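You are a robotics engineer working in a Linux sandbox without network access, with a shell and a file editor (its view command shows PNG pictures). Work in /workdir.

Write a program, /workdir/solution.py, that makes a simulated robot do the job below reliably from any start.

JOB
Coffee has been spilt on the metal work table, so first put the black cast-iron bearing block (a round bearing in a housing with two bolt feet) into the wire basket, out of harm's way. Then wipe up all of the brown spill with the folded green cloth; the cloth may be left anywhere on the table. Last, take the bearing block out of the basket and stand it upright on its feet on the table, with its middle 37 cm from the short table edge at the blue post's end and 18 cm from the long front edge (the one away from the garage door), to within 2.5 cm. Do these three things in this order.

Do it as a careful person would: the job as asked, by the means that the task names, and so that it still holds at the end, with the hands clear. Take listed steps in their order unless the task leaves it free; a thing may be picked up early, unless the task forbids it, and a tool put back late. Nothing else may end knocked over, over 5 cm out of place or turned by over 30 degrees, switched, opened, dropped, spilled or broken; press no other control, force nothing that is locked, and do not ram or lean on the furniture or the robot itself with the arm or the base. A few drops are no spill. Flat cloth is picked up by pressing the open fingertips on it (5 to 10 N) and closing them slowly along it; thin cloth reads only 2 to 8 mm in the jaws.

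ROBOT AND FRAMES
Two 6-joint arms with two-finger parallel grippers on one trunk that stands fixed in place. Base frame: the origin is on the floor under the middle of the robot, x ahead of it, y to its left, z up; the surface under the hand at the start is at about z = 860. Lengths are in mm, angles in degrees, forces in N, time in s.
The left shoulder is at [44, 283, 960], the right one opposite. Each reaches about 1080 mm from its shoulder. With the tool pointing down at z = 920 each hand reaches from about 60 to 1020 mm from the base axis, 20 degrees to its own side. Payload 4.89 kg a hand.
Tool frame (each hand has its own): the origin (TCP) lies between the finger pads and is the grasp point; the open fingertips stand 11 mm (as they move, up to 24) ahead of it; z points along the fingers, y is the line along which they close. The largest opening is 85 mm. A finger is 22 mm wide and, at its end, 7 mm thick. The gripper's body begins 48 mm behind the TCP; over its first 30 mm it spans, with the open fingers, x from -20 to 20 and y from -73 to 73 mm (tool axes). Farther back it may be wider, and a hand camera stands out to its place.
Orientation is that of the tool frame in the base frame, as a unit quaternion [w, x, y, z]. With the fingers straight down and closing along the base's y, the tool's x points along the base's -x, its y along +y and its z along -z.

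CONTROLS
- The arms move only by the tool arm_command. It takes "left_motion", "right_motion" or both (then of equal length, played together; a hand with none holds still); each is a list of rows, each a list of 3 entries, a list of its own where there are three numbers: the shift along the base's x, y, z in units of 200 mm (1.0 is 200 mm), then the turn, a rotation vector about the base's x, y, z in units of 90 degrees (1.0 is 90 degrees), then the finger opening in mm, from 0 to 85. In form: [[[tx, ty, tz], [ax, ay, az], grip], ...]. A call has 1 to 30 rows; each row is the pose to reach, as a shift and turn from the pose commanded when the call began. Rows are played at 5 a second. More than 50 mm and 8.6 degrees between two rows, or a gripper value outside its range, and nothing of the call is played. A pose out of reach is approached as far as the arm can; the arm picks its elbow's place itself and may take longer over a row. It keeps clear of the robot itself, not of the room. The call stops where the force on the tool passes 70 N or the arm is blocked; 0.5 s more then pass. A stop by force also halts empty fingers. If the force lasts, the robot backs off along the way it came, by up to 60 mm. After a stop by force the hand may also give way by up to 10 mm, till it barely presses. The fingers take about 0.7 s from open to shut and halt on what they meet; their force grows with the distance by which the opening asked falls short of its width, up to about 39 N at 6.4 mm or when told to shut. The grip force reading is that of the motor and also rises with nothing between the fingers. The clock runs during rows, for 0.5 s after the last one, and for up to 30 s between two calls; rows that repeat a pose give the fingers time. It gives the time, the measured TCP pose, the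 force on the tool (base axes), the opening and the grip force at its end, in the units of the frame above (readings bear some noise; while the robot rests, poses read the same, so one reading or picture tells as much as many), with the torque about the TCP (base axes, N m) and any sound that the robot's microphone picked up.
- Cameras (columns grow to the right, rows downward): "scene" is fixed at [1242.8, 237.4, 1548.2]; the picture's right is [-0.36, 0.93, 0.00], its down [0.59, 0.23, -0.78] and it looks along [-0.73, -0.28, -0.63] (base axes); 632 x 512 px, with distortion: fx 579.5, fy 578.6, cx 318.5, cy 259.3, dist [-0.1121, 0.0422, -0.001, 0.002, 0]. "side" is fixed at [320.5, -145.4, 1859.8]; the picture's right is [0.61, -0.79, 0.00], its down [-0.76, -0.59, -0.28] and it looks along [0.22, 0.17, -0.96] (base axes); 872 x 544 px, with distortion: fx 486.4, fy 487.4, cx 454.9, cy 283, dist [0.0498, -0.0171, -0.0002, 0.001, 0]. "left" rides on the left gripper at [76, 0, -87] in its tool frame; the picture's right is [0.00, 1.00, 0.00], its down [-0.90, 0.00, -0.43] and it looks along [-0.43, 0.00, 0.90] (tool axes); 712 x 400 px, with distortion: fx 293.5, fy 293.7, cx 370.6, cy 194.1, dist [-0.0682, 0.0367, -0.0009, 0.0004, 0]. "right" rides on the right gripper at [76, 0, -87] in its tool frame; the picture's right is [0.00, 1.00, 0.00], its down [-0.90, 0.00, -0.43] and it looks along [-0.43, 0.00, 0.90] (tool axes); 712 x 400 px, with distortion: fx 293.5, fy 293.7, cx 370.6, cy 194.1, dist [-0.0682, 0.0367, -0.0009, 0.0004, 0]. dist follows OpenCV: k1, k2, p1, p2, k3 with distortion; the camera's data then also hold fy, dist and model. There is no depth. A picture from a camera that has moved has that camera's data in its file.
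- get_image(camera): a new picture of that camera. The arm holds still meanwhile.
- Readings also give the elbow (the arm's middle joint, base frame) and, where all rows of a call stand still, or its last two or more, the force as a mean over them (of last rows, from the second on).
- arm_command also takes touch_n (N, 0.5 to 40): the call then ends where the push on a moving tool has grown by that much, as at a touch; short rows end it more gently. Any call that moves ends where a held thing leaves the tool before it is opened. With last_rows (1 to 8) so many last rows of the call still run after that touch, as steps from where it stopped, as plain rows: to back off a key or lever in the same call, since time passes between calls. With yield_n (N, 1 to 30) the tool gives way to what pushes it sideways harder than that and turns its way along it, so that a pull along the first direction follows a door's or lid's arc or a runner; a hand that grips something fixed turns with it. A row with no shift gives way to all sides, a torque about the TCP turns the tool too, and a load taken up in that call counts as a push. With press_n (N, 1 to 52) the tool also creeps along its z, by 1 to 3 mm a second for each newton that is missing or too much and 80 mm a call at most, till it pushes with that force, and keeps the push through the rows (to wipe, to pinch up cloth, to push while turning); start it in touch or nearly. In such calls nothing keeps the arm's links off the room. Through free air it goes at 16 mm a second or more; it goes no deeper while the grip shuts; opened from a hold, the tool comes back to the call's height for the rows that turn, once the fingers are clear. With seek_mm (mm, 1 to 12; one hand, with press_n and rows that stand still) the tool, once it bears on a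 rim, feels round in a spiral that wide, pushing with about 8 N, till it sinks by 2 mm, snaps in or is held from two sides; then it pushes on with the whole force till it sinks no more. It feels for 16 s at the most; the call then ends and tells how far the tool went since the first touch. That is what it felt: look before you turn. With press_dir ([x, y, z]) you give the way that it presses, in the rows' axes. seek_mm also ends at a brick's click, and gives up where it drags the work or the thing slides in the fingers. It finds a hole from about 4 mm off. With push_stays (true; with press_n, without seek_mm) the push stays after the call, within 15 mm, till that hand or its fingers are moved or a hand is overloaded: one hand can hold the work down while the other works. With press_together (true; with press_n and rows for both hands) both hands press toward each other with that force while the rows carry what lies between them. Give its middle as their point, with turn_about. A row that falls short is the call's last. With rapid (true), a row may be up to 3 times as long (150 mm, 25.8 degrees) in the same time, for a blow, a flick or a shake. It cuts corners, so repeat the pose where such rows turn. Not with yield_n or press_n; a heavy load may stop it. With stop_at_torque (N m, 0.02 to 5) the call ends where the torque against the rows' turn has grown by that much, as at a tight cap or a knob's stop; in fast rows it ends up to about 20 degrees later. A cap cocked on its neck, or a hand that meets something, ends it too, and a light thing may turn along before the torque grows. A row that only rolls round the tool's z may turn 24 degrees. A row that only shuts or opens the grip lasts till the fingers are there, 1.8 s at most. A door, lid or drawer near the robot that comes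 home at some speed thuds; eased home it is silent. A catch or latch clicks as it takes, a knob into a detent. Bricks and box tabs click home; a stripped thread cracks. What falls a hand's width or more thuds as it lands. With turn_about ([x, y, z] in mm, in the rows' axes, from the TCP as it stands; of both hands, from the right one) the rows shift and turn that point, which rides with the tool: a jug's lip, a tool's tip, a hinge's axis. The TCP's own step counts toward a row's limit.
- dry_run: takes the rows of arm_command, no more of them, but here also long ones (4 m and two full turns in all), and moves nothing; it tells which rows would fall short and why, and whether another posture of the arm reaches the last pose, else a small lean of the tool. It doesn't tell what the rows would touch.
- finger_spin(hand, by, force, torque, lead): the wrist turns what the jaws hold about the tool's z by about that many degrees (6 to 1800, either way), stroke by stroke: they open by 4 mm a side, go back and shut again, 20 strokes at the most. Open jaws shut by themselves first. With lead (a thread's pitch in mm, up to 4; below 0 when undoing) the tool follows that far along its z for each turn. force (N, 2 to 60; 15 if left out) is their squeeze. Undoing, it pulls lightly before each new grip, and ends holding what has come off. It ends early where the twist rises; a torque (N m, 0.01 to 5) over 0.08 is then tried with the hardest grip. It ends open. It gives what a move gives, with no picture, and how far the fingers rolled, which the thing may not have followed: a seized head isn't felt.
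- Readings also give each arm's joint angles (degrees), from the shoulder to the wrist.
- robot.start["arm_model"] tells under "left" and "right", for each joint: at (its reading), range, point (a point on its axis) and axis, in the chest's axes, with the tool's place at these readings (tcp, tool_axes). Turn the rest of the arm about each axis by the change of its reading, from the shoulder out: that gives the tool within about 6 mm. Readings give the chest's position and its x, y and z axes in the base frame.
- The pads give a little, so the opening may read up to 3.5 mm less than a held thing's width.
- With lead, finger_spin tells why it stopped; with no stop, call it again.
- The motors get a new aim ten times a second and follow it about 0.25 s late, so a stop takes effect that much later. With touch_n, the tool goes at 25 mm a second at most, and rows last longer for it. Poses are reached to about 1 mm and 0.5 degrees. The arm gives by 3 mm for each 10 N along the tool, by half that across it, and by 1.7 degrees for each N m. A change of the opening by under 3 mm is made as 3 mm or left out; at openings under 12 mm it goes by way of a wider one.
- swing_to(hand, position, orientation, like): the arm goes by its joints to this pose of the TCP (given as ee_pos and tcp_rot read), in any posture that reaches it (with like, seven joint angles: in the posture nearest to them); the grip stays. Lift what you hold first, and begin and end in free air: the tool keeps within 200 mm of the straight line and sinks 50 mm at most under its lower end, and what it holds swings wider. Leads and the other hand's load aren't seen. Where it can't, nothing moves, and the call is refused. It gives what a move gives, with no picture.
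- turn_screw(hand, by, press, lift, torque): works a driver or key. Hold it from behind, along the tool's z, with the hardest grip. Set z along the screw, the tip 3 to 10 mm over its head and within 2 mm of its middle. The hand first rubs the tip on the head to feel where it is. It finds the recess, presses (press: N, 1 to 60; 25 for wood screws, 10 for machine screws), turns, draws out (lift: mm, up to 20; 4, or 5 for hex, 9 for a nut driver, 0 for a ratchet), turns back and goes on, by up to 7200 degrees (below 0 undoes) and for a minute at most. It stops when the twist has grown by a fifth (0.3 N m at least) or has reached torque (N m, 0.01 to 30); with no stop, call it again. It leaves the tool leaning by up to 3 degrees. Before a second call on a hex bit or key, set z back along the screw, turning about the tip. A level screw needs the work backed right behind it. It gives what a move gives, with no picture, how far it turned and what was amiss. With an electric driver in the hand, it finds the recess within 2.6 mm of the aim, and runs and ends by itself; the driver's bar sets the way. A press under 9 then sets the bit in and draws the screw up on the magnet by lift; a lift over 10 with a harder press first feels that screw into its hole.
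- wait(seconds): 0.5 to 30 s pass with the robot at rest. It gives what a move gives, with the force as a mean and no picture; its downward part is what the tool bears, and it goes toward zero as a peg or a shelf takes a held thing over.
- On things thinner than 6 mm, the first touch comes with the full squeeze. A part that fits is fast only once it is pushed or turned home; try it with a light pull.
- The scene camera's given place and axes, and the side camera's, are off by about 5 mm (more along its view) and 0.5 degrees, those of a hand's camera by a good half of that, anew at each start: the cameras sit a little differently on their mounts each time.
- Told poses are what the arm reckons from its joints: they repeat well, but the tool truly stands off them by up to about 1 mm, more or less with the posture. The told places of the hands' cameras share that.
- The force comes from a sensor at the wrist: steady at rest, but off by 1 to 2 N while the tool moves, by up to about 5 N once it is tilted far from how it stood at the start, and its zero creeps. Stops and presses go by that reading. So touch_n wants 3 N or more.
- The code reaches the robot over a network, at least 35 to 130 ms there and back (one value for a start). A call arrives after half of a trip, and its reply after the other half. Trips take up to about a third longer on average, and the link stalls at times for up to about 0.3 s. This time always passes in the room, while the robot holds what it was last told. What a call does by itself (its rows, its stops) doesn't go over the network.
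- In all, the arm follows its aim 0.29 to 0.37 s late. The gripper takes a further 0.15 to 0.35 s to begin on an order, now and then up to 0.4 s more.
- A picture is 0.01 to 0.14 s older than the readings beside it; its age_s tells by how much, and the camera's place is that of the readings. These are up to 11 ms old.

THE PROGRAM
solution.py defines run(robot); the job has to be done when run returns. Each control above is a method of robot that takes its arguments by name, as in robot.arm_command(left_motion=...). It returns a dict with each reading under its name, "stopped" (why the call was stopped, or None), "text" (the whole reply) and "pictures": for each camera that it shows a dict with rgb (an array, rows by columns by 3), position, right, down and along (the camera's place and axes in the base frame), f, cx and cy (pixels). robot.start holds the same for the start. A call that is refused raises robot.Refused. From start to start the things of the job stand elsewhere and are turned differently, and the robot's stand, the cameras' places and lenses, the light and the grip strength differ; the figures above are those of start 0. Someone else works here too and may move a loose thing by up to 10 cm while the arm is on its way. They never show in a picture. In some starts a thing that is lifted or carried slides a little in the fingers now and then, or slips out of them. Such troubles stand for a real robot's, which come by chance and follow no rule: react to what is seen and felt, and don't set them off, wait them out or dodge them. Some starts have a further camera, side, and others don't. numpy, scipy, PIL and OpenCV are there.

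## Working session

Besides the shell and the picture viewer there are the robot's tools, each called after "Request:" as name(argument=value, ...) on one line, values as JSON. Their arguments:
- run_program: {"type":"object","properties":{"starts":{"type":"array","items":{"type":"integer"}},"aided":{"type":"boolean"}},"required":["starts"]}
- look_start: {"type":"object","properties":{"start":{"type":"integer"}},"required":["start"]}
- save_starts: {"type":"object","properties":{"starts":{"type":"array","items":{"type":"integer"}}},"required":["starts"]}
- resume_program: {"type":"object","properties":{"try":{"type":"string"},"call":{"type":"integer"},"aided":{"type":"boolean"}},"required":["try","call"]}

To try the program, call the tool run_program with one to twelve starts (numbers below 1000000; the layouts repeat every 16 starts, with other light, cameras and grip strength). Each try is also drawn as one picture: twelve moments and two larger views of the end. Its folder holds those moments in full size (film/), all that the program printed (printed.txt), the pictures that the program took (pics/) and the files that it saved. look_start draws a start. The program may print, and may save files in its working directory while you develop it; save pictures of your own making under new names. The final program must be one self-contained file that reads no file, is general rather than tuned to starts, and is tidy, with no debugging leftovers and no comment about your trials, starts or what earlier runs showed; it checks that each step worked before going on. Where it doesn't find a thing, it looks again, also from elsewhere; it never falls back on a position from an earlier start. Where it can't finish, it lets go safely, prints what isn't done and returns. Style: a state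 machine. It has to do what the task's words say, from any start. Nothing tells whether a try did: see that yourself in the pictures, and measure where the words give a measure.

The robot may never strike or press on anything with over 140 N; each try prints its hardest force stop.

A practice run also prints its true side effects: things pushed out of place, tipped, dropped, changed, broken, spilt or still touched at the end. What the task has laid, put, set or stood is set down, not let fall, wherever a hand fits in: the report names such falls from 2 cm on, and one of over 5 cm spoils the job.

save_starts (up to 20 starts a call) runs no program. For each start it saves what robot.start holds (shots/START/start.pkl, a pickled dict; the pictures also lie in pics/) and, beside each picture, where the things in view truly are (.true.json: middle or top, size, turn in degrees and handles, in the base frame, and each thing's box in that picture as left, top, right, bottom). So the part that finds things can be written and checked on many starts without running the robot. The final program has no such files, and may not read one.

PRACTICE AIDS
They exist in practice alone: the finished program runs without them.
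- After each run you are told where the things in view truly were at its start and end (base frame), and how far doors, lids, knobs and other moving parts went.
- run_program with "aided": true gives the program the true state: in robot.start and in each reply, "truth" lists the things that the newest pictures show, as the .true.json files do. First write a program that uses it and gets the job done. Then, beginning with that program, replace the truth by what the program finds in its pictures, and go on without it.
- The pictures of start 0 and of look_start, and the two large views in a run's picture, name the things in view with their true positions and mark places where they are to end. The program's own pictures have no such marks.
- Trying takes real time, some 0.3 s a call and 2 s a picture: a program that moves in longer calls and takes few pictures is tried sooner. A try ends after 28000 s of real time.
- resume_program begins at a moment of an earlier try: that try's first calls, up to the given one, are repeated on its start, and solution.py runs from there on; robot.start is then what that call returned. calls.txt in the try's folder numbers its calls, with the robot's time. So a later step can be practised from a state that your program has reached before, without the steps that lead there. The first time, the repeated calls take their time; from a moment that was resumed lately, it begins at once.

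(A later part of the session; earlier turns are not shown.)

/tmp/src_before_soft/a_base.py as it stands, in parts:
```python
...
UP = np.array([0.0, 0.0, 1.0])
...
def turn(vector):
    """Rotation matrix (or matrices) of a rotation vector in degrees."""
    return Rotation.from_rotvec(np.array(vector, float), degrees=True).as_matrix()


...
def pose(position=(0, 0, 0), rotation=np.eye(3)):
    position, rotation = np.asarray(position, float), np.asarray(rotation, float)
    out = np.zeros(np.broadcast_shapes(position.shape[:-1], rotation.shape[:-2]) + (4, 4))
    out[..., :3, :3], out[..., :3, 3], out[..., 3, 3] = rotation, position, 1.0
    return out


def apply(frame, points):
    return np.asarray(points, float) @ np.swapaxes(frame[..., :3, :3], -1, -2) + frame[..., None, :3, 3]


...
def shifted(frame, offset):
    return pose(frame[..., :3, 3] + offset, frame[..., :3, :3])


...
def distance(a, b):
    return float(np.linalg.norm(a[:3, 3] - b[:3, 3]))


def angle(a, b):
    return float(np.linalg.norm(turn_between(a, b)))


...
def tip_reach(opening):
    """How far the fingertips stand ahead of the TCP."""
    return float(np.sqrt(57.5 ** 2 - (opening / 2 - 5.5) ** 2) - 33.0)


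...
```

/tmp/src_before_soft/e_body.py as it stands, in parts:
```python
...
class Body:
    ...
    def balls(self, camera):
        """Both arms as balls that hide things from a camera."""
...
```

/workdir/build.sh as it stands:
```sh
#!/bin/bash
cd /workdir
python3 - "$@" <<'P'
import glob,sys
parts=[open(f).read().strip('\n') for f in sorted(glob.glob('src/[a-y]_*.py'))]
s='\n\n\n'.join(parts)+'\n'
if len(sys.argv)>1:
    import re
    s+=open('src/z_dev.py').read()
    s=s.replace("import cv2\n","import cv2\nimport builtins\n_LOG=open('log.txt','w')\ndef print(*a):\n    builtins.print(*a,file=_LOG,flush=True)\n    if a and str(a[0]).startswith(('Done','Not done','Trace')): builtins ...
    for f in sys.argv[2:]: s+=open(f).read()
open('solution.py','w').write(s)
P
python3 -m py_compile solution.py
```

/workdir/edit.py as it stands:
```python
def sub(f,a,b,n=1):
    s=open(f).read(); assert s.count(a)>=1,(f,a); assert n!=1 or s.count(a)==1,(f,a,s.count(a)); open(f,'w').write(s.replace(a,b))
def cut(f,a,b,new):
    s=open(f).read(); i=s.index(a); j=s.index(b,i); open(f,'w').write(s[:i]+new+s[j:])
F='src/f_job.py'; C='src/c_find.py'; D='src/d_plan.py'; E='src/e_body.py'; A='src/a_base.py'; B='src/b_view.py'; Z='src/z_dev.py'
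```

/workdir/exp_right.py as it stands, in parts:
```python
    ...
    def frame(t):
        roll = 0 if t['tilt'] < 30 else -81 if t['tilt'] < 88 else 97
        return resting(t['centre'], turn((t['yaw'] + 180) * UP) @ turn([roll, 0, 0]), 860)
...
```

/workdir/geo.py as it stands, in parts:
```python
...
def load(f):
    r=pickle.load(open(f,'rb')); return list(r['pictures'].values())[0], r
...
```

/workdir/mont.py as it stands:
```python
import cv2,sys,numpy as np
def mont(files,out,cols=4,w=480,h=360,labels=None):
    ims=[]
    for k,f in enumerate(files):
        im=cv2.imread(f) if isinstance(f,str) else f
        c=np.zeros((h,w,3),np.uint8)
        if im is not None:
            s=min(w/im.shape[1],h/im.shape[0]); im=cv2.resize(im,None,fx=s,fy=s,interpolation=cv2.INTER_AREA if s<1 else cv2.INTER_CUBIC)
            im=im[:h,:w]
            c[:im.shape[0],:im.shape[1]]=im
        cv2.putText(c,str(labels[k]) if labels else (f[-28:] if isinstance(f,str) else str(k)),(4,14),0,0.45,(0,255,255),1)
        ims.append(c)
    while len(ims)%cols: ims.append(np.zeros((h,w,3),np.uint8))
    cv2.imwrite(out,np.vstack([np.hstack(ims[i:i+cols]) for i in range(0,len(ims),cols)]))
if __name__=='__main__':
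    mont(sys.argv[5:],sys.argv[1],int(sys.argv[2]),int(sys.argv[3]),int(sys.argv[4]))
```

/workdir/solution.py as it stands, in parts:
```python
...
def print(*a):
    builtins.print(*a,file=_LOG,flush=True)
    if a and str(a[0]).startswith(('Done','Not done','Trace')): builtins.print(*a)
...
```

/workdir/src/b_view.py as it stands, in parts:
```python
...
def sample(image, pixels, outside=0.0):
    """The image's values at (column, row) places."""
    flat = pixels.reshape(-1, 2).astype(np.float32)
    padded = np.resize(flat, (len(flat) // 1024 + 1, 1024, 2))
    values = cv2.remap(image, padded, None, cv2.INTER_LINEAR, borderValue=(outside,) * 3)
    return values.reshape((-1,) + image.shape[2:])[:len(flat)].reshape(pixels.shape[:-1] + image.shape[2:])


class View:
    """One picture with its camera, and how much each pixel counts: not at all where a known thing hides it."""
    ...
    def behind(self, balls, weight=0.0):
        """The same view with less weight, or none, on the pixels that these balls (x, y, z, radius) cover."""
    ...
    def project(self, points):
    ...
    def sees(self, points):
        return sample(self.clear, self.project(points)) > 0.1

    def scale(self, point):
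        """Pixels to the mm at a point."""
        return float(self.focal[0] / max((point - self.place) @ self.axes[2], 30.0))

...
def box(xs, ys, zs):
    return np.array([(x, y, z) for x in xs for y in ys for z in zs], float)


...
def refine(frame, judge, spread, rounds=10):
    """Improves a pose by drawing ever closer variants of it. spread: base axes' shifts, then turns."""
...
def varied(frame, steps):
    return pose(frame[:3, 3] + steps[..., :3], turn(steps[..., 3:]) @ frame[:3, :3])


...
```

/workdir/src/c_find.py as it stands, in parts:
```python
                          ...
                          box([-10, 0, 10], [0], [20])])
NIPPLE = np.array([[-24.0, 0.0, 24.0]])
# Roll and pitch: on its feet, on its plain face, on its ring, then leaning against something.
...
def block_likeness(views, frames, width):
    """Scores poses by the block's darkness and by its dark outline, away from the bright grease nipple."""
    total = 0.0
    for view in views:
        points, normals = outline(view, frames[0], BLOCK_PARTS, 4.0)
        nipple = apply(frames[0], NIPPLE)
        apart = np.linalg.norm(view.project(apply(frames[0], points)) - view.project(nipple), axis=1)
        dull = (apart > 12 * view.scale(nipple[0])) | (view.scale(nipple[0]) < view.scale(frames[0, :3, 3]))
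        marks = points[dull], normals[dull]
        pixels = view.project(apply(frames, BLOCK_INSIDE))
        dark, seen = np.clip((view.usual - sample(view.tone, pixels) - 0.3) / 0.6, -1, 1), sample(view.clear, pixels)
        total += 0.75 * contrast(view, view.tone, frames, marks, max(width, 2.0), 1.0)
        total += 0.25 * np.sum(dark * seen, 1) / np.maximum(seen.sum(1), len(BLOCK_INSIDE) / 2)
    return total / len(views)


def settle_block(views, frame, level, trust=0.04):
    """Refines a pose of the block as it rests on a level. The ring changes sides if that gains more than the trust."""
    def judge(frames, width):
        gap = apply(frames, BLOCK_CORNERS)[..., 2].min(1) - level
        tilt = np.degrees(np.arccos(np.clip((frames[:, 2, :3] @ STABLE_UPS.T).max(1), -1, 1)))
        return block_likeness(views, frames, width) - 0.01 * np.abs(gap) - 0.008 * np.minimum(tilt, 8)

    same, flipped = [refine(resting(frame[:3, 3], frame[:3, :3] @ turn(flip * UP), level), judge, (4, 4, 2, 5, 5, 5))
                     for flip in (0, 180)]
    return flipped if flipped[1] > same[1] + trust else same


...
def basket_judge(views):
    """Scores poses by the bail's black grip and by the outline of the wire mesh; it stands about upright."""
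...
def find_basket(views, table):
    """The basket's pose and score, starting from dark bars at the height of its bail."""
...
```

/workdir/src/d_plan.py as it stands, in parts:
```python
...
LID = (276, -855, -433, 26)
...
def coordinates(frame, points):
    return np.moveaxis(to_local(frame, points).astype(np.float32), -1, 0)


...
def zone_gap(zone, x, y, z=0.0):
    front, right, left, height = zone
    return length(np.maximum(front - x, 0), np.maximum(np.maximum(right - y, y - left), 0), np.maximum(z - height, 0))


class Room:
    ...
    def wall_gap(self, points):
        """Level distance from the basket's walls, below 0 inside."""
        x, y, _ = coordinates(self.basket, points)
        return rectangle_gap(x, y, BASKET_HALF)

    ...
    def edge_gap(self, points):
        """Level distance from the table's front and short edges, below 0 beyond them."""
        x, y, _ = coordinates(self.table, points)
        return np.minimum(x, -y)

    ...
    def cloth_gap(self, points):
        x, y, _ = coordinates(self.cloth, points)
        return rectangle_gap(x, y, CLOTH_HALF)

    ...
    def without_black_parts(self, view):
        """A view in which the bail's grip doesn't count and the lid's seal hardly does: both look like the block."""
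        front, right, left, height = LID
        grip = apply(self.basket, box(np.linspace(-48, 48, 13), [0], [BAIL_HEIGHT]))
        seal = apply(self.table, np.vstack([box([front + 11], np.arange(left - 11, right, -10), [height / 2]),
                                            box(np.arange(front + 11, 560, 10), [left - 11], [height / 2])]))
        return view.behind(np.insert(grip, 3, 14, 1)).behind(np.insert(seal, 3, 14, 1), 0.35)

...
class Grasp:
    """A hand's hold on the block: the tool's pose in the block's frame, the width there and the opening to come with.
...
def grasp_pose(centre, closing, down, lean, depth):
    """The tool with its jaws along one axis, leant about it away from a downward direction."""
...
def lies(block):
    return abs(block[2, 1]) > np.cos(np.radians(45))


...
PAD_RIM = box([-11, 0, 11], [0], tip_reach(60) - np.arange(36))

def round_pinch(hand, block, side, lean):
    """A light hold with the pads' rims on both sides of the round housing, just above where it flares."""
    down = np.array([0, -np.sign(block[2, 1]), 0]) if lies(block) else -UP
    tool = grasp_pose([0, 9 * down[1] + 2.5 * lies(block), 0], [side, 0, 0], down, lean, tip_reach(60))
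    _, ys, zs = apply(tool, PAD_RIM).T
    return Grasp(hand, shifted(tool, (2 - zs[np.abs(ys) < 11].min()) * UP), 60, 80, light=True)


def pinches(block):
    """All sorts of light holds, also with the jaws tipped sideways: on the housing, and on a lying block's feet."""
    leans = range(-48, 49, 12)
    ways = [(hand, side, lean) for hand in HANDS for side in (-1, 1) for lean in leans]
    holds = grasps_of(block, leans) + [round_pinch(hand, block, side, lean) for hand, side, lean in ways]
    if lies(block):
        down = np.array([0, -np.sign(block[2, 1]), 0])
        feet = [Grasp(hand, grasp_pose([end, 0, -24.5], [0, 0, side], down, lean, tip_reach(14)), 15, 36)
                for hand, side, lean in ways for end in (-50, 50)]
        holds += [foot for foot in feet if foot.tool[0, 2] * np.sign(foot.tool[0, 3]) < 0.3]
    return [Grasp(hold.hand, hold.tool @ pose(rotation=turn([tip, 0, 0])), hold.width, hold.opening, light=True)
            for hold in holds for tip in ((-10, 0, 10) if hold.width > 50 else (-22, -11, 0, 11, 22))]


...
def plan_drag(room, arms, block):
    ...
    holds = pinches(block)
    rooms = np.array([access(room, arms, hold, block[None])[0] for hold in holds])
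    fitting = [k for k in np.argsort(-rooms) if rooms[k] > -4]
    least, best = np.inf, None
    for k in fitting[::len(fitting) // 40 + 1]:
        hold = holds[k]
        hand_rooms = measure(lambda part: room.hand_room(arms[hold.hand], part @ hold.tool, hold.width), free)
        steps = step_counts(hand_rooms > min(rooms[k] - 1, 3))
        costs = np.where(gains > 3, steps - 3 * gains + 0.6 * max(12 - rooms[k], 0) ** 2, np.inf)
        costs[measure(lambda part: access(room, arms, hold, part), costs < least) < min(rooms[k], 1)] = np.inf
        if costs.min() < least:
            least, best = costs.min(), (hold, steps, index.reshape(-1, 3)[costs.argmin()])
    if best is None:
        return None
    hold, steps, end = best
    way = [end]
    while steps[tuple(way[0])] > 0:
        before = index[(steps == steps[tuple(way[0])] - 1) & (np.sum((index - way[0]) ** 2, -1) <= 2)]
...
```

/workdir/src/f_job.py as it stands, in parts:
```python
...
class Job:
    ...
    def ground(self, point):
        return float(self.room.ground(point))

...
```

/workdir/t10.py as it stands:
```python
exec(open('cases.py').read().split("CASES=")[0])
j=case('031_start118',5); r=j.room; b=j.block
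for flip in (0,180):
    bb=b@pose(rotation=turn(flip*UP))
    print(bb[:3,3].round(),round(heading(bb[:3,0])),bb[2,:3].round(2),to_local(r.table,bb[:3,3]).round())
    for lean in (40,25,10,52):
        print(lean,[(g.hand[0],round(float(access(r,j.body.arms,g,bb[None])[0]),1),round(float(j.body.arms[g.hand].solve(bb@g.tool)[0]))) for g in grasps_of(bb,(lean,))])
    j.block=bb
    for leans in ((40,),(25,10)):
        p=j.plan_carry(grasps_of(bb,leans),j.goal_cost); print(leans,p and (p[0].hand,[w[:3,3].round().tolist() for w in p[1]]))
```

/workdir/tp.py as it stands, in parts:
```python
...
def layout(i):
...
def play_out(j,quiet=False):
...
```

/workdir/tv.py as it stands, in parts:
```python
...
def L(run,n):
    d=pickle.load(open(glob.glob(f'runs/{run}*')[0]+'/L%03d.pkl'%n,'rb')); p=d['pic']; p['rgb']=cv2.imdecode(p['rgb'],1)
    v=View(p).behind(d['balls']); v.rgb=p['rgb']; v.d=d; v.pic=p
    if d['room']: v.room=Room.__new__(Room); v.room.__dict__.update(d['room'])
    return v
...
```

View /workdir/v/a.png

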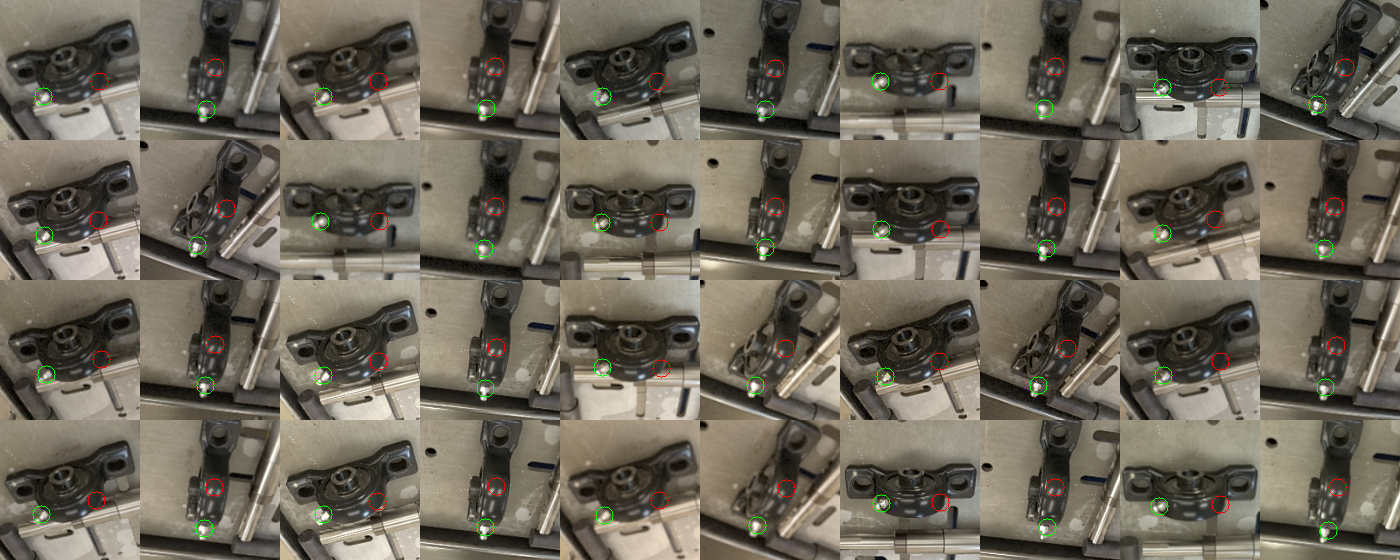

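```bash
cd /workdir && python3 - <<'E'
exec(open('edit.py').read())
sub(C,"NIPPLE = np.array([[-24.0, 0.0, 24.0]])","NIPPLE = np.array([(-24.0, 0, 24), (-26, 0, 26), (-26, 0, 23), (-23, 0, 26)])")
sub(C,'''        nipple = apply(frames[0], NIPPLE)
        apart = np.linalg.norm(view.project(apply(frames[0], points)) - view.project(nipple), axis=1)
        dull = (apart > 12 * view.scale(nipple[0])) | (view.scale(nipple[0]) < view.scale(frames[0, :3, 3]))
''','''        nipple = apply(frames[0], NIPPLE)[0]
        apart = np.linalg.norm(view.project(apply(frames[0], points)) - view.project(nipple), axis=1)
        dull = (apart > 12 * view.scale(nipple)) | (view.scale(nipple) < view.scale(frames[0, :3, 3]))
''')
sub(C,'''def settle_block(views''','''def lacks_nipple(view, frame):
    """Whether a view shows only black where the block, if it stood like that, would show its bright nipple."""
    nipple = apply(frame, NIPPLE)
    facing = (view.place - nipple[0]) @ (nipple[0] - frame[:3, 3]) > 0
    return facing and view.sees(nipple).all() and sample(view.tone, view.project(nipple)).max() < view.usual - 0.6


def settle_block(views''')
sub(C,'''    return flipped if flipped[1] > same[1] + trust else same
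''','''    hint = np.mean([int(lacks_nipple(view, same[0])) - int(lacks_nipple(view, flipped[0])) for view in views])
    return flipped if flipped[1] + 0.07 * hint > same[1] + trust else same
''')
sub(D,'''        costs = np.where(gains > 3, steps - 3 * gains + 0.6 * max(12 - rooms[k], 0) ** 2, np.inf)
''','''        risk = 0.6 * max(12 - rooms[k], 0) ** 2 + 80 * (hold.width > 50 and not lies(block))
        costs = np.where(gains > 3, steps - 3 * gains + risk, np.inf)
''')
E
cat > t12.py <<'E'
exec(open('tv.py').read())
import re
# ring side against the truth (truth yaw = my yaw - 180) on standing-block looks of all kinds
n=bad=0; miss=[0,0,0]
for d in sorted(glob.glob('runs/031_*')):
    for f in sorted(glob.glob(d+'/L*.pkl')):
        k=int(f[-7:-4]); D=pickle.load(open(f,'rb')); t=D['truth'].get('black')
        if D['state'] not in('locate','pick','let_go') or not t or t['tilt']>5 or np.linalg.norm(D['tool'][:3,3]-t['centre'])>300: continue
        v=L(d[5:],k); m=v.room.without_black_parts(v); T=pose(np.array(t['centre'],float)-[0,0,1],turn((t['yaw']+180)*UP))
        b,s=settle_block([m],T,float(v.room.ground(T[:3,3])),0); n+=1
        if angle(b,T)>90: bad+=1; print(d[5:],k,D['state'],'%.2f'%s)
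        else: miss[0]+=bool(lacks_nipple(m,b)); miss[1]+=bool(lacks_nipple(m,b@pose(rotation=turn(180*UP))))
print(n,bad,miss)
E
timeout 550 python3 t12.py; python3 t10.py | head -1
```

```text
031_start115 38 locate 0.73
031_start119 45 let_go 0.93
165 2 [2, 114, 0]
[923.  13. 893.] 90 [ 0.01 -0.    1.  ] [ 433. -353.   33.]
```

```bash
cd /workdir && cat > t13.py <<'E'
exec(open('tv.py').read())
ims=[]
for run,k in (('031_start115',38),('031_start119',45)):
    v=L(run,k); t=v.d['truth']['black']; m=v.room.without_black_parts(v); T=pose(np.array(t['centre'],float)-[0,0,1],turn((t['yaw']+180)*UP))
    b,s=settle_block([m],T,float(v.room.ground(T[:3,3])),9); b2,s2=settle_block([m],T@pose(rotation=turn(180*UP)),float(v.room.ground(T[:3,3])),9)
    print(s,s2,lacks_nipple(m,b),lacks_nipple(m,b2))
E
python3 t13.py; awk '/^== carry/{s=1} /^== (locate|survey|choose)/{s=0} s' runs/031_start113/log.txt | sed -E 's/ wire  \[[^]]*\] y[-0-9.]+ t[0-9]+//; s/ folde \[[^]]*\] y[-0-9.]+ t[0-9]+//; s/^ +/ /' | grep -v "held_block\|BM\|settle_block" | awk '/^ look/{k=$5 $6 $7; if(k==p) next; p=k} {print}' | head -120 | cut -c1-110
```

```text
0.7019199068603476 0.7257176084163921 False False
0.9258771346537237 0.9271314186516082 False False
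== carry (task 0)
 t68.8 l n3 [853  16 914] yaw -90 err 1.4 w 31.2 f [-2.1, -0.2, 0.9]   
 look 8 left black [858, 11, 893] y-89.0 t0
== let_go (task 0)
 t71.3 l n6 [853  16 913] yaw -90 err 1.8 w 48.0 f [-1.2, -0.2, -1.5]   
 t73.8 l n9 [ 854  100 1012] yaw -90 err 1.1 w 48.0 f [-0.3, -0.4, -1.6]   
== carry (task 0)
 t96.6 l n3 [853  16 913] yaw -90 err 0.3 w 31.2 f [-1.2, 0.2, -8.0]   
 look 14 left black [858, 10, 908] y-90.0 t1
 find_basket [ 626 -494  860] yaw 92 tilt 0 roll -0 0.37
 t100.7 l n11 [803  11 913] yaw -45 err 0.2 w 31.2 f [-1.4, 0.3, -6.8]   
 look 16 left black [811, 10, 908] y-45.0 t1
 find_basket [ 626 -494  860] yaw 92 tilt 0 roll -0 0.37
 t104.7 l n11 [677 -25 914] yaw -0 err 0.7 w 20.8 f [0.4, 1.6, 1.6]   
== let_go (task 0)
 t107.2 l n6 [677 -25 914] yaw -0 err 0.2 w 48.0 f [-1.6, 0.4, 0.9]   
 t109.7 l n9 [ 593  -26 1013] yaw -0 err 0.1 w 48.0 f [-1.9, 0.4, 0.8]   
 look 18 left black [712, -25, 893] y0.0 t0
== carry (task 0)
 t132.5 l n3 [708 -25 913] yaw 0 err 0.4 w 31.2 f [-1.7, 0.5, -5.4]   
 look 23 left black [715, -20, 908] y0.0 t0
 t134.9 l n6 [628 -25 912] yaw -0 err 1.1 w 31.2 f [-2.0, 0.9, -5.3]   
 look 25 left black [635, -20, 907] y-1.0 t1
 look 26 right black [635, -20, 908] y-1.0 t1
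 find_basket [ 627 -494  859] yaw 92 tilt 0 roll -0 0.37
 t140.9 l n16 [548 -34 912] yaw -75 err 1.5 w 31.2 f [-1.5, 0.2, -2.5]   
 look 27 left black [553, -33, 894] y-74.0 t0
== replan (task 0)
 way left  (553,-36,907|-74) (537,-36,907|-74)
== carry (task 0)
 t144.2 l n3 [550 -38 929] yaw -75 err 1.2 w 31.2 f [-1.5, 0.4, -7.3]   
 look 29 left black [554, -36, 910] y-75.0 t1
 t145.9 l n3 [534 -37 927] yaw -75 err 1.0 w 31.2 f [-0.8, 0.0, -6.7]   
 look 31 left black [538, -35, 909] y-74.0 t2
== put_down (task 0)
 t147.2 l n2 [534 -37 919] yaw -75 err 0.6 w 31.2 f [-1.4, -0.1, -7.0] {'touch_n': 10}  
 t149.0 l n15 [533 -37 916] yaw -75 err 25.1 w 31.2 f [-1.2, -0.6, -0.5] {'touch_n': 4} stopped in row 6 (left
== let_go (task 0)
 t152.3 l n6 [534 -37 916] yaw -75 err 0.1 w 48.0 f [-1.4, -0.2, -1.0]   
 t154.8 l n9 [ 511   41 1015] yaw -75 err 2.5 w 48.0 f [-0.9, -0.3, -0.7]   
 look 32 left black [538, -35, 893] y-75.0 t0
== carry (task 0)
 t178.3 r n3 [532 -32 914] yaw -75 err 1.6 w 32.4 f [4.9, -0.7, 2.5]   
 look 36 right black [536, -31, 893] y-77.0 t1
== let_go (task 0)
 t181.3 r n6 [532 -34 914] yaw -75 err 1.7 w 48.0 f [2.1, -1.6, 1.4]   
 t183.8 r n9 [ 510   47 1012] yaw -75 err 1.7 w 48.0 f [2.3, -1.9, 1.2]   
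== carry (task 0)
 t207.4 r n3 [532 -33 912] yaw -75 err 1.1 w 31.2 f [2.3, -1.4, -4.3]   
 look 43 right black [537, -35, 903] y-75.0 t3
 find_basket [743 161 860] yaw 2 tilt 2 roll 2 0.32
 t210.0 r n7 [519 -59 980] yaw -75 err 15.8 w 0.0 f [2.0, -1.7, 1.6]  stopped in row 6 (right hand): the held 
== let_go (task 0)
 t212.7 r n6 [519 -60 980] yaw -75 err 0.2 w 48.0 f [2.1, -1.1, 1.5]   
 t215.2 r n9 [ 497   22 1079] yaw -75 err 0.4 w 48.0 f [2.0, -1.7, 1.6]   
 look 45 right black [533, -42, 893] y-76.0 t0
== carry (task 0)
 t286.2 r n3 [535 -33 912] yaw -75 err 1.6 w 31.2 f [2.2, -1.3, -4.5]   
 look 55 right black [540, -36, 907] y-75.0 t0
 find_basket [742 159 860] yaw 2 tilt 2 roll 2 0.32
 t289.4 r n7 [517 -64 994] yaw -75 err 0.7 w 31.2 f [2.9, -1.9, -4.4]   
 look 57 right black [522, -68, 989] y-75.0 t1
 find_basket [ 621 -249  860] yaw 87 tilt 2 roll 2 0.43
 t292.3 r n5 [ 518 -112  994] yaw -75 err 0.3 w 31.2 f [2.5, -0.7, -4.3]   
 look 59 right black [523, -116, 989] y-75.0 t1
 find_basket [742 160 860] yaw 3 tilt 2 roll 2 0.32
 t296.3 r n11 [ 532 -181  994] yaw -30 err 0.1 w 31.2 f [2.0, -0.1, -4.6]   
 look 61 right black [537, -179, 985] y-30.0 t4
 t298.4 r n5 [ 565 -215  972] yaw -15 err 0.6 w 31.2 f [1.6, 0.1, -4.6]   
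 look 63 right black [569, -212, 962] y-15.0 t4
 t300.5 r n5 [ 565 -260  938] yaw -14 err 11.3 w 20.8 f [3.1, 7.8, 24.2]   
== let_go (task 0)
 t303.5 r n6 [ 565 -261  938] yaw -15 err 0.5 w 47.5 f [2.0, -0.1, 1.6]   
 t306.0 r n9 [ 482 -242 1025] yaw -14 err 11.8 w 47.5 f [2.3, -0.4, 0.8]   
 t307.3 r n3 [ 482 -239 1036] yaw -15 err 1.1 w 47.5 f [2.2, 0.0, 0.7]   
 look 65 right black [559, -259, 907] y-15.0 t0
== carry (task 0)
 t370.1 r n3 [ 566 -267  927] yaw -16 err 0.8 w 31.2 f [2.4, 0.0, -5.2]   
 look 75 right black [567, -263, 922] y-15.0 t1
== put_down (task 0)
 t371.4 r n2 [ 566 -267  920] yaw -15 err 0.5 w 31.2 f [2.3, -0.3, -4.2] {'touch_n': 10}  
 t373.2 r n15 [ 566 -267  912] yaw -16 err 21.9 w 31.2 f [1.8, -0.1, -4.9] {'touch_n': 4} stopped in row 6 (ri
== let_go (task 0)
 t375.6 r n6 [ 566 -267  912] yaw -16 err 0.1 w 48.0 f [2.3, -0.5, 1.3]   
 t378.1 r n9 [ 486 -246 1013] yaw -16 err 1.1 w 48.0 f [2.4, -0.1, 1.2]   
 look 76 right black [568, -262, 907] y-15.0 t0
== carry (task 2)
 t470.6 r n3 [ 565 -266  926] yaw -15 err 0.8 w 31.2 f [2.9, 0.1, -5.7]   
 look 86 right black [571, -264, 921] y-15.0 t1
 t472.7 r n5 [ 566 -218  927] yaw -15 err 0.6 w 31.2 f [2.3, -0.6, -5.0]   
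 look 88 right black [572, -215, 922] y-15.0 t0
 t474.9 r n6 [ 550 -202  994] yaw -15 err 0.5 w 31.2 f [2.3, -0.2, -5.5]   
 look 90 right black [555, -200, 989] y-15.0 t1
 t477.6 r n8 [ 517 -150  994] yaw -45 err 0.4 w 31.2 f [3.0, -0.9, -4.7]   
 look 92 right black [523, -151, 988] y-45.0 t1
 t480.4 r n8 [518 -99 994] yaw -75 err 0.3 w 31.2 f [2.8, -1.6, -4.4]   
 look 94 right black [523, -101, 984] y-75.0 t3
 find_basket [ 623 -250  860] yaw 89 tilt 1 roll 1 0.42
 t482.9 r n4 [517 -68 994] yaw -75 err 0.9 w 31.2 f [2.6, -2.2, -4.2]   
 look 96 right black [522, -70, 984] y-75.0 t3
 find_basket [745 162 860] yaw 3 tilt 3 roll 3 0.33
 t486.0 r n7 [550 -34 914] yaw -75 err 1.0 w 31.2 f [2.3, -1.9, -4.0]   
 look 98 right black [555, -37, 904] y-75.0 t3
 t488.1 r n6 [616  -3 913] yaw -75 err 0.8 w 31.2 f [1.9, -1.8, -4.3]   
 look 99 right black [621, -3, 900] y-75.0 t5
== put_down (task 2)
 t490.1 r n5 [616  -4 913] yaw -75 err 0.8 w 31.2 f [2.2, -1.2, -4.6] {'touch_n': 10}  
 t491.9 r n15 [616  -5 907] yaw -75 err 22.6 w 31.2 f [2.4, -1.2, -3.5] {'touch_n': 4} stopped in row 6 (right
== let_go (task 2)
 t494.2 r n6 [616  -5 907] yaw -75 err 0.1 w 48.0 f [2.1, -1.5, 2.2]   
 t496.7 r n9 [ 597   67 1014] yaw -75 err 0.7 w 48.0 f [2.4, -1.2, 2.0]   
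 look 100 right black [620, -3, 893] y-75.0 t0
```

```bash
cd /workdir && cat > t14.py <<'E'
import glob,re,sys,numpy as np
seen=set()
for d in sorted(glob.glob('runs/'+sys.argv[1])):
    try: L=open(d+'/log.txt').read().split('\n')
    except: continue
    last={};st='';since={}
    for l in L:
        m=re.match(r'== (\w+)',l)
        if m:
            st=m.group(1)
            for k in since: since[k].add(st)
        if 'press_n' in l:
            for k in since: since[k].add('press')
        for k,p in re.findall(r'(black|wire |folde) \[([^]]*)\]',l):
            p=np.array(eval('['+p+']'))
            if k=='black' and p[0]>1100: continue
            if k in last and np.linalg.norm(p-last[k])>12:
                own={'black':{'carry','nudge','put_down'},'folde':{'press'},'wire ':set()}[k]&since[k]
                if not own: print(d[5:],k,last[k],'->',p,st,l.split()[1],sorted(since[k]))
            last[k]=p; since[k]={st}
E
python3 t14.py '0*' | cut -c1-150
```

```text
016_start64 folde [616 105 870] -> [595 172 870] wipe 29 ['wipe']
016_start70 black [573 -15 881] -> [630 -42 881] let_go 81 ['let_go', 'pick', 'stand_up']
016_start70 black [604 -13 881] -> [649 -48 881] let_go 92 ['let_go', 'pick', 'stand_up']
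016_start70 black [605 -14 881] -> [650 -49 881] let_go 103 ['let_go', 'pick', 'stand_up']
016_start70 black [606 -13 881] -> [651 -50 881] let_go 119 ['let_go', 'pick', 'stand_up']
016_start70 black [606   4 881] -> [650 -33 881] let_go 134 ['let_go', 'pick', 'stand_up']
016_start70 black [605   3 881] -> [649 -33 881] let_go 145 ['let_go', 'pick', 'stand_up']
016_start70 black [605   4 881] -> [649 -31 881] let_go 156 ['let_go', 'pick', 'stand_up']
016_start70 black [656 -23 881] -> [695 -65 881] let_go 167 ['let_go', 'pick', 'stand_up']
016_start70 black [604   3 881] -> [649 -34 881] let_go 183 ['let_go', 'pick', 'stand_up']
016_start70 black [605   3 881] -> [649 -33 881] let_go 194 ['let_go', 'pick', 'stand_up']
016_start70 black [606   4 881] -> [651 -31 881] let_go 205 ['let_go', 'pick', 'stand_up']
016_start70 black [605   5 881] -> [653 -33 881] let_go 216 ['let_go', 'pick', 'stand_up']
016_start70 black [604   4 881] -> [652 -35 881] let_go 227 ['let_go', 'pick', 'stand_up']
016_start70 black [587  28 881] -> [627 -12 881] let_go 239 ['let_go', 'pick', 'stand_up']
016_start70 black [627 -12 881] -> [668 -53 881] let_go 244 ['let_go', 'pick', 'stand_up']
016_start70 black [605   4 881] -> [649 -31 881] let_go 255 ['let_go', 'pick', 'stand_up']
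027_start66 black [603  47 881] -> [662 127 881] pick 74 ['pick']
027_start71 wire  [ 541 -201  960] -> [ 535 -220  960] let_go 14 ['carry', 'let_go']
027_start74 wire  [ 552 -266  960] -> [ 528 -317  960] carry 35 ['carry', 'pick']
030_start67 wire  [ 601 -245  960] -> [ 619 -233  960] carry 48 ['carry', 'pick']
031_start115 wire  [ 601 -245  960] -> [ 620 -231  960] carry 30 ['carry', 'pick']
```

```bash
cd /workdir && python3 - <<'E'
exec(open('edit.py').read())
cut(D,'def round_pinch','def pinches','''def round_pinch(hand, block, side, lean):
    """A light hold with the pads' rims on both sides of the round housing, just above where it flares."""
    if lies(block):
        up = np.sign(block[2, 1])
        down, aside = np.array([0, -up, 0]), 2.5 - 9 * up
    else:
        down, aside = -UP, -8 * np.sign(side * lean)
    tool = grasp_pose([0, aside, 0], [side, 0, 0], down, lean, tip_reach(60))
    _, ys, zs = apply(tool, PAD_RIM).T
    return Grasp(hand, shifted(tool, (2 - zs[np.abs(ys) < 11].min()) * UP), 60, 80, light=True)


''')
exec(open('tv.py').read())
for side in (-1,1):
  for lean in (-48,-12,0,24,48):
    g=round_pinch('left',pose(),side,lean); P=apply(g.tool,PAD_RIM); print(side,lean,P[P[:,2].argmin()].round(1),g.tool[:3,2].round(2))
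E
cat cover.py; sed -n 1,30p tp.py
```

```text
-1 -48 [ 0.  -0.6  2. ] [ 0.   -0.74 -0.67]
-1 -12 [0.  2.8 2. ] [ 0.   -0.21 -0.98]
-1 0 [ 0. 11.  2.] [ 0.  0. -1.]
-1 24 [ 0. -2.  2.] [ 0.    0.41 -0.91]
-1 48 [0.  0.6 2. ] [ 0.    0.74 -0.67]
1 -48 [0.  0.6 2. ] [ 0.    0.74 -0.67]
1 -12 [ 0.  -2.8  2. ] [ 0.    0.21 -0.98]
1 0 [  0. -11.   2.] [ 0.  0. -1.]
1 24 [0. 2. 2.] [ 0.   -0.41 -0.91]
1 48 [ 0.  -0.6  2. ] [ 0.   -0.74 -0.67]
import os; os.environ['OMP_NUM_THREADS']='1'; os.environ['OPENBLAS_NUM_THREADS']='1'
exec(open('tp.py').read().split("if __name__")[0])
def sample_case(k):
    rng=np.random.default_rng(k); j=layout(k%16); room=j.room; inside=(k//16)%2==0; roll=(0,-81,97,-81,0)[k%5]
    while True:
        p=apply(room.basket,[[rng.uniform(-230,230),rng.uniform(-200,200),0]])[0]; g=room.wall_gap(p)
        if (g<0)!=inside or g>80 or (not inside and (to_local(room.basket,p)@room.basket[:3,:3].T)[1]<30) or (not inside and room.edge_gap(p)<30): continue
        b=resting(p,turn(rng.uniform(0,360)*UP)@turn([roll,0,0]),j.ground(p))
        if room.block_room(b)>-1: break
    j.block=b; j.set_down=False
    if k%3==0: j.task=STAND; room.spill=room.spill[:0]; room.cloth[:3,3]=apply(room.table,[[170,-115,0]])[0]
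    return j,roll,inside
if __name__=='__main__':
  for k in eval(sys.argv[1]):
    j,roll,inside=sample_case(k); b=j.block; t0=time.time(); task=j.task
    r=play_out(j,True)
    print(k,'in' if inside else 'out',roll,'task',task,to_local(j.room.basket,b[:3,3])[:2].round(),round(heading(b[:3,0])-heading(j.room.basket[:3,0]))%360,r,j.kinds,'%.0fs'%(time.time()-t0),flush=True)
import pickle,json,glob,time,sys
for f in sorted(glob.glob('src/[a-f]_*.py')): exec(open(f).read())
def layout(i):
    s=pickle.load(open(f'shots/{i}/start.pkl','rb')); th={}
    for f in glob.glob(f'shots/{i}/pics/*.true.json'):
        for t in json.load(open(f))['things']: th[t['name'][:5]+('_top' if 'top' in t else '')]=t
    st=th['table_top']['top']; table=pose([st[0]-135,st[1]+784,860])
    b=th['wire ']; basket=pose([*b['centre'][:2],860],turn((b['yaw']+90)*UP))
    c=th['folde']; cloth=pose([*c['centre'][:2],860],turn(c['yaw']*UP))
    k=th['black']; block=pose([*k['centre'][:2],892],turn(90*UP))
    room=Room(table,basket,cloth,None)
    room.spill=apply(table,[[160+45*np.cos(a),-314+45*np.sin(a),0] for a in np.arange(0,6.3,0.3)])
    class R: start=s; Refused=KeyError
    j=Job(R); j.room=room; j.block=block; j.surveyed=True
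    return j
def show(j,quiet=False):
    room,g,way=j.room,j.grasp,j.way; D=along_way(way)
    if not quiet: print('    ',g.hand,'acc %.0f hand %.0f block %.0f edge %.0f'%(access(room,j.body.arms,g,j.block[None])[0],room.hand_room(j.body.arms[g.hand],D@g.tool,g.width).min(),room.block_room(D).min(),room.edge_gap(D[:,:3,3]).min()),
      ' '.join('(%d,%d,%d|%d)'%(*to_local(room.table,w[:3,3])[:2],w[2,3]-892,heading((w@g.tool)[:3,2])) for w in way))
    w=way[-1]; j.block=resting(w[:3,3],w[:3,:3],j.ground(w[:3,3])); j.set_down=True
def play_out(j,quiet=False):
    n=0; j.kinds=''
    for _ in range(10):
        b0=j.block
        try: st=j.choose().__name__
        except Setback as e: return 'FAIL task %d after %d'%(j.task,n)
        if st=='wipe': j.task=STAND; j.room.spill=j.room.spill[:0]; j.room.cloth[:3,3]=apply(j.room.table,[[170,-115,0]])[0]
        elif st=='finish': return 'ok %d'%n
        elif j.grasp.light:
            w=j.way[-1]; n+=1; j.kinds+='U' if lies(j.block) and not lies(w) else 'D'; j.block=settled(j.room,w); j.set_down=False
```

```bash
cd /workdir && cat > cover2.py <<'E'
import os; os.environ['OMP_NUM_THREADS']='1'; os.environ['OPENBLAS_NUM_THREADS']='1'
exec(open('tp.py').read().split("if __name__")[0])
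FEET=box(np.linspace(-61,61,13),[-16,16],[-30])
def real_gap(room,P):
    x,y,_=coordinates(room.table,P)
    return min(zone_gap(LID,x,y).min(),(np.hypot(x-415,y+212)-46).min(),(np.hypot(x-420,y+88)-52).min(),(469-x).min())
def sample_case(k,what):
    rng=np.random.default_rng(k); j=layout(k%16); room=j.room
    while True:
        a=rng.uniform(0,6.283); d=rng.uniform(30,100)*np.array([np.cos(a),np.sin(a),0]); yaw=rng.uniform(-25,25)
        if what=='block':
            b=varied(j.block,np.r_[d,0,0,yaw]); P=apply(b,FEET)
            if min(real_gap(room,P),room.cloth_gap(P).min())>3: j.block=b; break
        else:
            b=varied(room.basket,np.r_[d,0,0,yaw]); P=apply(b,box(np.linspace(-127,127,9),np.linspace(-87,87,7),[0]))
            if real_gap(room,P)>3 and room.cloth_gap(P).min()>3 and room.edge_gap(b[:3,3])>70: room.basket=b; break
    return j,d,yaw
if __name__=='__main__':
  for k in eval(sys.argv[2]):
    j,d,yaw=sample_case(k,sys.argv[1]); t0=time.time(); b=j.block; sg=j.room.wall_gap(j.room.spill).min()
    r=play_out(j,True)
    if r!='ok 2': print(k,k%16,b[:2,3].round(),d[:2].round(),round(yaw),'spot-wall %.0f spill-wall %.0f'%(j.room.wall_gap(j.room.spot),sg),r,j.kinds,'%.0fs'%(time.time()-t0),flush=True)
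E
(timeout 570 python3 cover2.py block "range(48)" > o1.txt 2>&1 &) ; timeout 570 python3 cover2.py basket "range(48)" > o2.txt 2>&1; echo rc $?; sleep 2; cat o1.txt; echo; cat o2.txt
```

```text
rc 0
22 6 [870.  21.] [-53.   8.] -14 spot-wall 143 spill-wall 155 ok 3 ccc 13s

12 12 [854.  20.] [-0. 96.] -16 spot-wall 53 spill-wall 58 FAIL task 2 after 1 c 9s
30 14 [856.  -2.] [ 5. 60.] -20 spot-wall 38 spill-wall 51 ok 3 ccc 6s
```

```bash
cd /workdir; for r in 029_start65 029_start74 031_start113; do echo $r; awk '/^== wipe/{s=1} /^== locate/{s=0} s' runs/$r/log.txt | sed -E 's/ wire  \[[^]]*\] y[-0-9.]+ t[0-9]+//; s/ black \[[^]]*\] y[-0-9.]+ t[0-9]+//; s/^ +/ /; s/\{.*\}//; s/ yaw -?[0-9]+ err [0-9.]+ w [0-9.]+//' | cut -c1-130 | head -32; done
```

```text
029_start65
== wipe (task 1)
 t104.1 l n4 [ 453 -233 1084] f [1.4, 1.0, -1.3]   
 t107.8 l n15 [ 591  234 1041] f [-0.5, 0.1, -0.5]   
 t110.0 l n6 [ 591  234 1041] f [-0.6, 0.1, -0.4]   
 look 26 left folde [592, 235, 870] y128.0 t0
 t112.1 l n6 [589 233 950] f [-0.6, -0.1, 0.2]   
 look 27 left folde [592, 235, 870] y128.0 t0
 t113.7 l n4 [588 233 903] f [-0.1, 0.7, 0.1]   
 t115.9 l n8 [589 231 888] f [-0.2, -0.3, 1.3]  stopped in row 8 (left hand): the force  
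 t122.0 l n26 [600 110 884] f [-2.1, 3.2, 9.7]   
 t127.9 l n26 [627  71 883] f [-4.0, 2.7, 9.4]   
 t133.8 l n26 [584  28 884] f [2.8, -2.1, 8.8]   
 t139.8 l n26 [632  66 884] f [-3.8, 2.8, 8.8]   
 t145.7 l n26 [578  36 884] f [0.2, -3.4, 8.6]   
 t151.6 l n26 [606  63 884] f [-0.7, -3.2, 8.8]   
 t157.5 l n26 [610 185 884] f [0.5, -3.8, 8.4]   
 t161.0 l n14 [612 249 884] f [-0.3, -4.4, 8.1]   
 t162.9 l n6 [ 610  251 1031] f [-0.4, 0.3, -0.6]   
== inspect (task 1)
 t165.3 l n8 [ 591   81 1154] f [-0.6, -0.2, -0.2]   
 look 28 left folde [582, 207, 870] y130.0 t0
 table [442. 364.] spot [622.  -6.] cloth [580 203 860] yaw 39 tilt 0 roll 0 spill 38 [575.  88. 860.]
== wipe (task 1)
 t167.6 l n7 [ 580  204 1041] f [-0.1, 0.2, 0.2]   
 look 29 left folde [582, 207, 870] y130.0 t0
 t169.7 l n6 [580 206 951] f [-0.5, 0.5, 0.3]   
 look 30 left folde [582, 207, 870] y130.0 t0
 t171.5 l n5 [578 204 903] f [-0.3, 0.2, 0.2]   
 t173.7 l n8 [580 205 888] f [0.0, 0.4, 0.9]  stopped in row 8 (left hand): the force  
 t179.8 l n26 [577  91 884] f [-0.4, -1.1, 9.2]   
 t185.7 l n26 [596  63 884] f [1.4, 1.3, 8.3]   
 t191.6 l n26 [567 116 883] f [-5.4, -0.5, 9.8]   
029_start74
== wipe (task 1)
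 t261.4 l n15 [ 614  233 1041] f [0.0, -0.1, 0.1]   
 t264.0 l n6 [ 613  233 1041] f [-0.1, -0.1, -0.1]   
 look 46 left folde [613, 234, 870] y-59.0 t0
 t266.1 l n6 [612 232 951] f [-0.4, 0.2, 0.5]   
 look 47 left folde [613, 234, 870] y-59.0 t0
 t268.1 l n5 [612 232 903] f [-0.4, 0.1, 0.4]   
 t270.4 l n8 [612 232 889] f [0.2, 0.3, 1.0]  stopped in row 8 (left hand): the force  
 t276.6 l n26 [607 111 878] f [0.4, 3.2, 6.9]   
 t282.6 l n26 [621  71 881] f [-3.5, 0.6, 7.1]   
 t288.7 l n26 [585  24 880] f [3.0, -0.6, 11.1]   
 t294.7 l n26 [626  67 880] f [-2.0, 1.2, 7.7]   
 t300.9 l n26 [579  31 881] f [4.0, -0.5, 9.3]   
 t306.9 l n26 [602  55 880] f [-0.9, -2.4, 10.0]   
 t313.0 l n26 [608 178 881] f [-1.3, -3.9, 9.9]   
 t316.8 l n15 [610 248 883] f [-0.1, -4.1, 8.3]   
 t318.8 l n6 [ 610  249 1029] f [0.1, 0.0, -0.2]   
== inspect (task 1)
 t321.3 l n8 [ 591   79 1154] f [-0.3, 0.8, -0.3]   
 look 48 left folde [691, 243, 870] y-43.0 t0
 table [440. 362.] spot [620.  -8.] cloth [690 240 860] yaw 47 tilt 0 roll 0 spill 37 [570.  90. 860.]
== wipe (task 1)
 t324.1 l n8 [ 690  240 1040] f [-0.1, 0.0, 0.1]   
 look 49 left folde [691, 243, 870] y-43.0 t0
 t326.3 l n6 [690 241 951] f [-0.2, -0.2, 0.4]   
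 look 50 left folde [691, 243, 870] y-43.0 t0
 t328.3 l n5 [690 241 903] f [-0.1, 0.4, 0.4]   
 t330.5 l n8 [690 241 889] f [0.2, 0.1, 0.7]  stopped in row 8 (left hand): the force  
 t336.7 l n26 [614 145 884] f [1.9, 3.5, 8.6]   
 t342.8 l n26 [584 115 883] f [-4.9, 1.0, 9.6]   
 t348.8 l n26 [562  68 883] f [-0.3, -4.5, 9.0]   
 t354.9 l n26 [600 100 883] f [-0.9, 3.6, 7.2]   
031_start113
== wipe (task 1)
 t382.1 r n15 [ 507 -540 1289] f [0.1, 1.0, -0.4]   
 t385.6 l n14 [ 592  235 1041] f [-0.2, 0.3, -0.7]   
 look 77 left folde [592, 235, 870] y128.0 t0
 t387.7 l n6 [589 234 951] f [0.4, 0.0, -0.1]   
 look 78 left folde [592, 235, 870] y128.0 t0
 t389.6 l n5 [588 232 903] f [-0.3, 0.7, -0.6]   
 t391.6 l n8 [588 232 890] f [-0.1, 0.5, -0.4]  stopped in row 7 (left hand): the force  
 t397.7 l n26 [601 108 879] f [0.0, 2.3, 8.8]   
 t403.6 l n26 [628  71 881] f [-2.9, 1.1, 6.8]   
 t409.5 l n26 [584  30 880] f [3.6, -0.6, 10.6]   
 t415.4 l n26 [633  66 880] f [-4.0, 1.3, 8.3]   
 t421.4 l n26 [580  36 882] f [3.1, -3.9, 10.1]   
 t427.4 l n26 [606  64 883] f [-0.8, -3.7, 13.0]   
 t433.3 l n26 [611 189 885] f [-0.4, -4.6, 8.0]   
 t436.4 l n12 [612 243 884] f [1.7, -1.9, 8.6]   
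 t438.3 l n6 [ 611  244 1030] f [0.0, 0.2, -1.1]   
== inspect (task 1)
 t440.7 l n8 [ 593   80 1154] f [1.5, 1.1, -1.3]   
 look 79 left folde [681, 229, 870] y146.0 t0
 look 80 right folde [681, 229, 870] y146.0 t0
 BM inspect False score 0.60 off 1 turn 1 doubt 15
 table [442. 364.] spot [622.  -6.] cloth [677 224 860] yaw 55 tilt 0 roll 0 spill 0 
```

```bash
cd /workdir && ./build.sh && awk 'length>120{print FILENAME": "FNR": "length}' src/[a-f]*.py; python3 - <<'E'
import ast,re,collections
s=open('solution.py').read(); t=ast.parse(s)
words=collections.Counter(re.findall(r'\w+',s))
for n in ast.walk(t):
    if isinstance(n,(ast.FunctionDef,ast.ClassDef)) and words[n.name]<2: print('unused def',n.name)
    if isinstance(n,ast.FunctionDef):
        st={x.id for x in ast.walk(n) if isinstance(x,ast.Name) and isinstance(x.ctx,ast.Store)}|{a.arg for a in n.args.args}
        ld={x.id for x in ast.walk(n) if isinstance(x,ast.Name) and isinstance(x.ctx,ast.Load)}
        if st-ld-{'_','self'}: print('unused local',n.name,st-ld-{'_','self'})
for n in t.body:
    if isinstance(n,ast.Assign):
        for x in ast.walk(n):
            if isinstance(x,ast.Name) and isinstance(x.ctx,ast.Store) and words[x.id]<2: print('unused const',x.id)
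at=collections.Counter(x.attr for x in ast.walk(t) if isinstance(x,ast.Attribute) and isinstance(x.ctx,ast.Load))
print({x.attr for x in ast.walk(t) if isinstance(x,ast.Attribute) and isinstance(x.ctx,ast.Store) and not at[x.attr]})
E
grep -n "solve(" solution.py | cut -c1-140; wc solution.py
```

```text
src/d_plan.py: 108: 121
set()
134:    def solve(self, tools):
678:        spare, _, links = arm.solve(tools)
1129:            links = self.arms[hand].solve(tool)[2]
1521:        spare = body.arms["left"].solve(shifted(over, np.array(places + [room.cloth[:3, 3]])))[0]
 1574  9568 78787 solution.py
```

```bash
cd /workdir && cat > t15.py <<'E'
exec(open('tp.py').read().split("if __name__")[0])
for i in range(16):
    j=layout(i); s=j.robot.start; v=View(s['pictures']['scene']).behind(j.body.balls('scene')); k=j.room.basket
    b,sc=refine(k,basket_judge([v]),(6,6,0,0,0,3),8); g,sg=find_basket([v],j.room.table)
    wrong=[refine(shifted(k,[dx,dy,0]),basket_judge([v]),(6,6,0,0,0,3),8) for dx,dy in ((50,0),(-50,0),(0,50),(0,-50))]
    print(i,v.place.round(),'%.2f off %.0f | global %.2f off %.0f | wrong'%(sc,distance(b,k),sg,distance(g,k)),['%.2f/%.0f'%(w[1],distance(w[0],k)) for w in wrong])
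E
python3 t15.py; grep -h -B1 "BM" runs/031_*/log.txt | grep find_basket | awk '{print $NF}' | sort -r | head -12 | tr '\n' ' '
```

```text
0 [1243.  237. 1548.] 0.69 off 11 | global 0.68 off 9 | wrong ['0.15/49', '0.20/50', '0.38/24', '0.48/42']
1 [1157. -582. 1929.] 0.56 off 4 | global 0.58 off 7 | wrong ['0.34/67', '0.21/44', '0.28/39', '0.28/65']
2 [1309.  387. 1476.] 0.75 off 13 | global 0.75 off 13 | wrong ['0.39/64', '0.19/41', '0.69/19', '0.46/32']
3 [1242.  202. 1619.] 0.80 off 6 | global 0.80 off 5 | wrong ['0.46/33', '0.43/38', '0.25/62', '0.20/64']
4 [1054.  -88. 1690.] 0.74 off 7 | global 0.80 off 9 | wrong ['0.51/51', '0.43/39', '0.25/47', '0.17/57']
5 [1127. -132. 1594.] 0.59 off 12 | global 0.60 off 10 | wrong ['0.17/47', '0.25/62', '0.32/35', '0.29/51']
6 [1241.    6. 1629.] 0.70 off 15 | global 0.73 off 18 | wrong ['0.70/15', '0.36/68', '0.17/37', '0.19/48']
7 [1051.  324. 1727.] 0.82 off 4 | global 0.82 off 5 | wrong ['0.20/42', '0.17/33', '0.07/56', '0.54/27']
8 [1293.  425. 1894.] 0.72 off 3 | global 0.72 off 3 | wrong ['0.34/71', '0.19/36', '0.36/35', '0.71/3']
9 [1037. -266. 1713.] 0.60 off 9 | global 0.63 off 12 | wrong ['0.32/43', '0.31/39', '0.23/58', '0.13/56']
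10 [ 930.  489. 1617.] 0.79 off 9 | global 0.81 off 10 | wrong ['0.17/47', '0.14/41', '0.52/24', '0.55/32']
11 [1259. -159. 1558.] 0.38 off 7 | global 0.33 off 51 | wrong ['0.29/31', '0.23/53', '0.21/61', '0.27/44']
12 [1449. -493. 1727.] 0.62 off 11 | global 0.37 off 61 | wrong ['0.17/41', '0.31/25', '0.36/26', '0.40/26']
13 [1165. -692. 1859.] 0.52 off 12 | global 0.56 off 13 | wrong ['0.29/67', '0.41/38', '0.24/46', '0.27/32']
14 [ 959.  437. 1662.] 0.84 off 9 | global 0.85 off 11 | wrong ['0.29/61', '0.13/61', '0.46/26', '0.11/64']
15 [1159. -381. 1473.] 0.56 off 9 | global 0.44 off 251 | wrong ['0.08/47', '0.13/56', '0.18/60', '0.37/35']
0.63 0.43 0.42 0.42 0.40 0.40 0.39 0.39 0.39 0.38 0.37 0.37 
```

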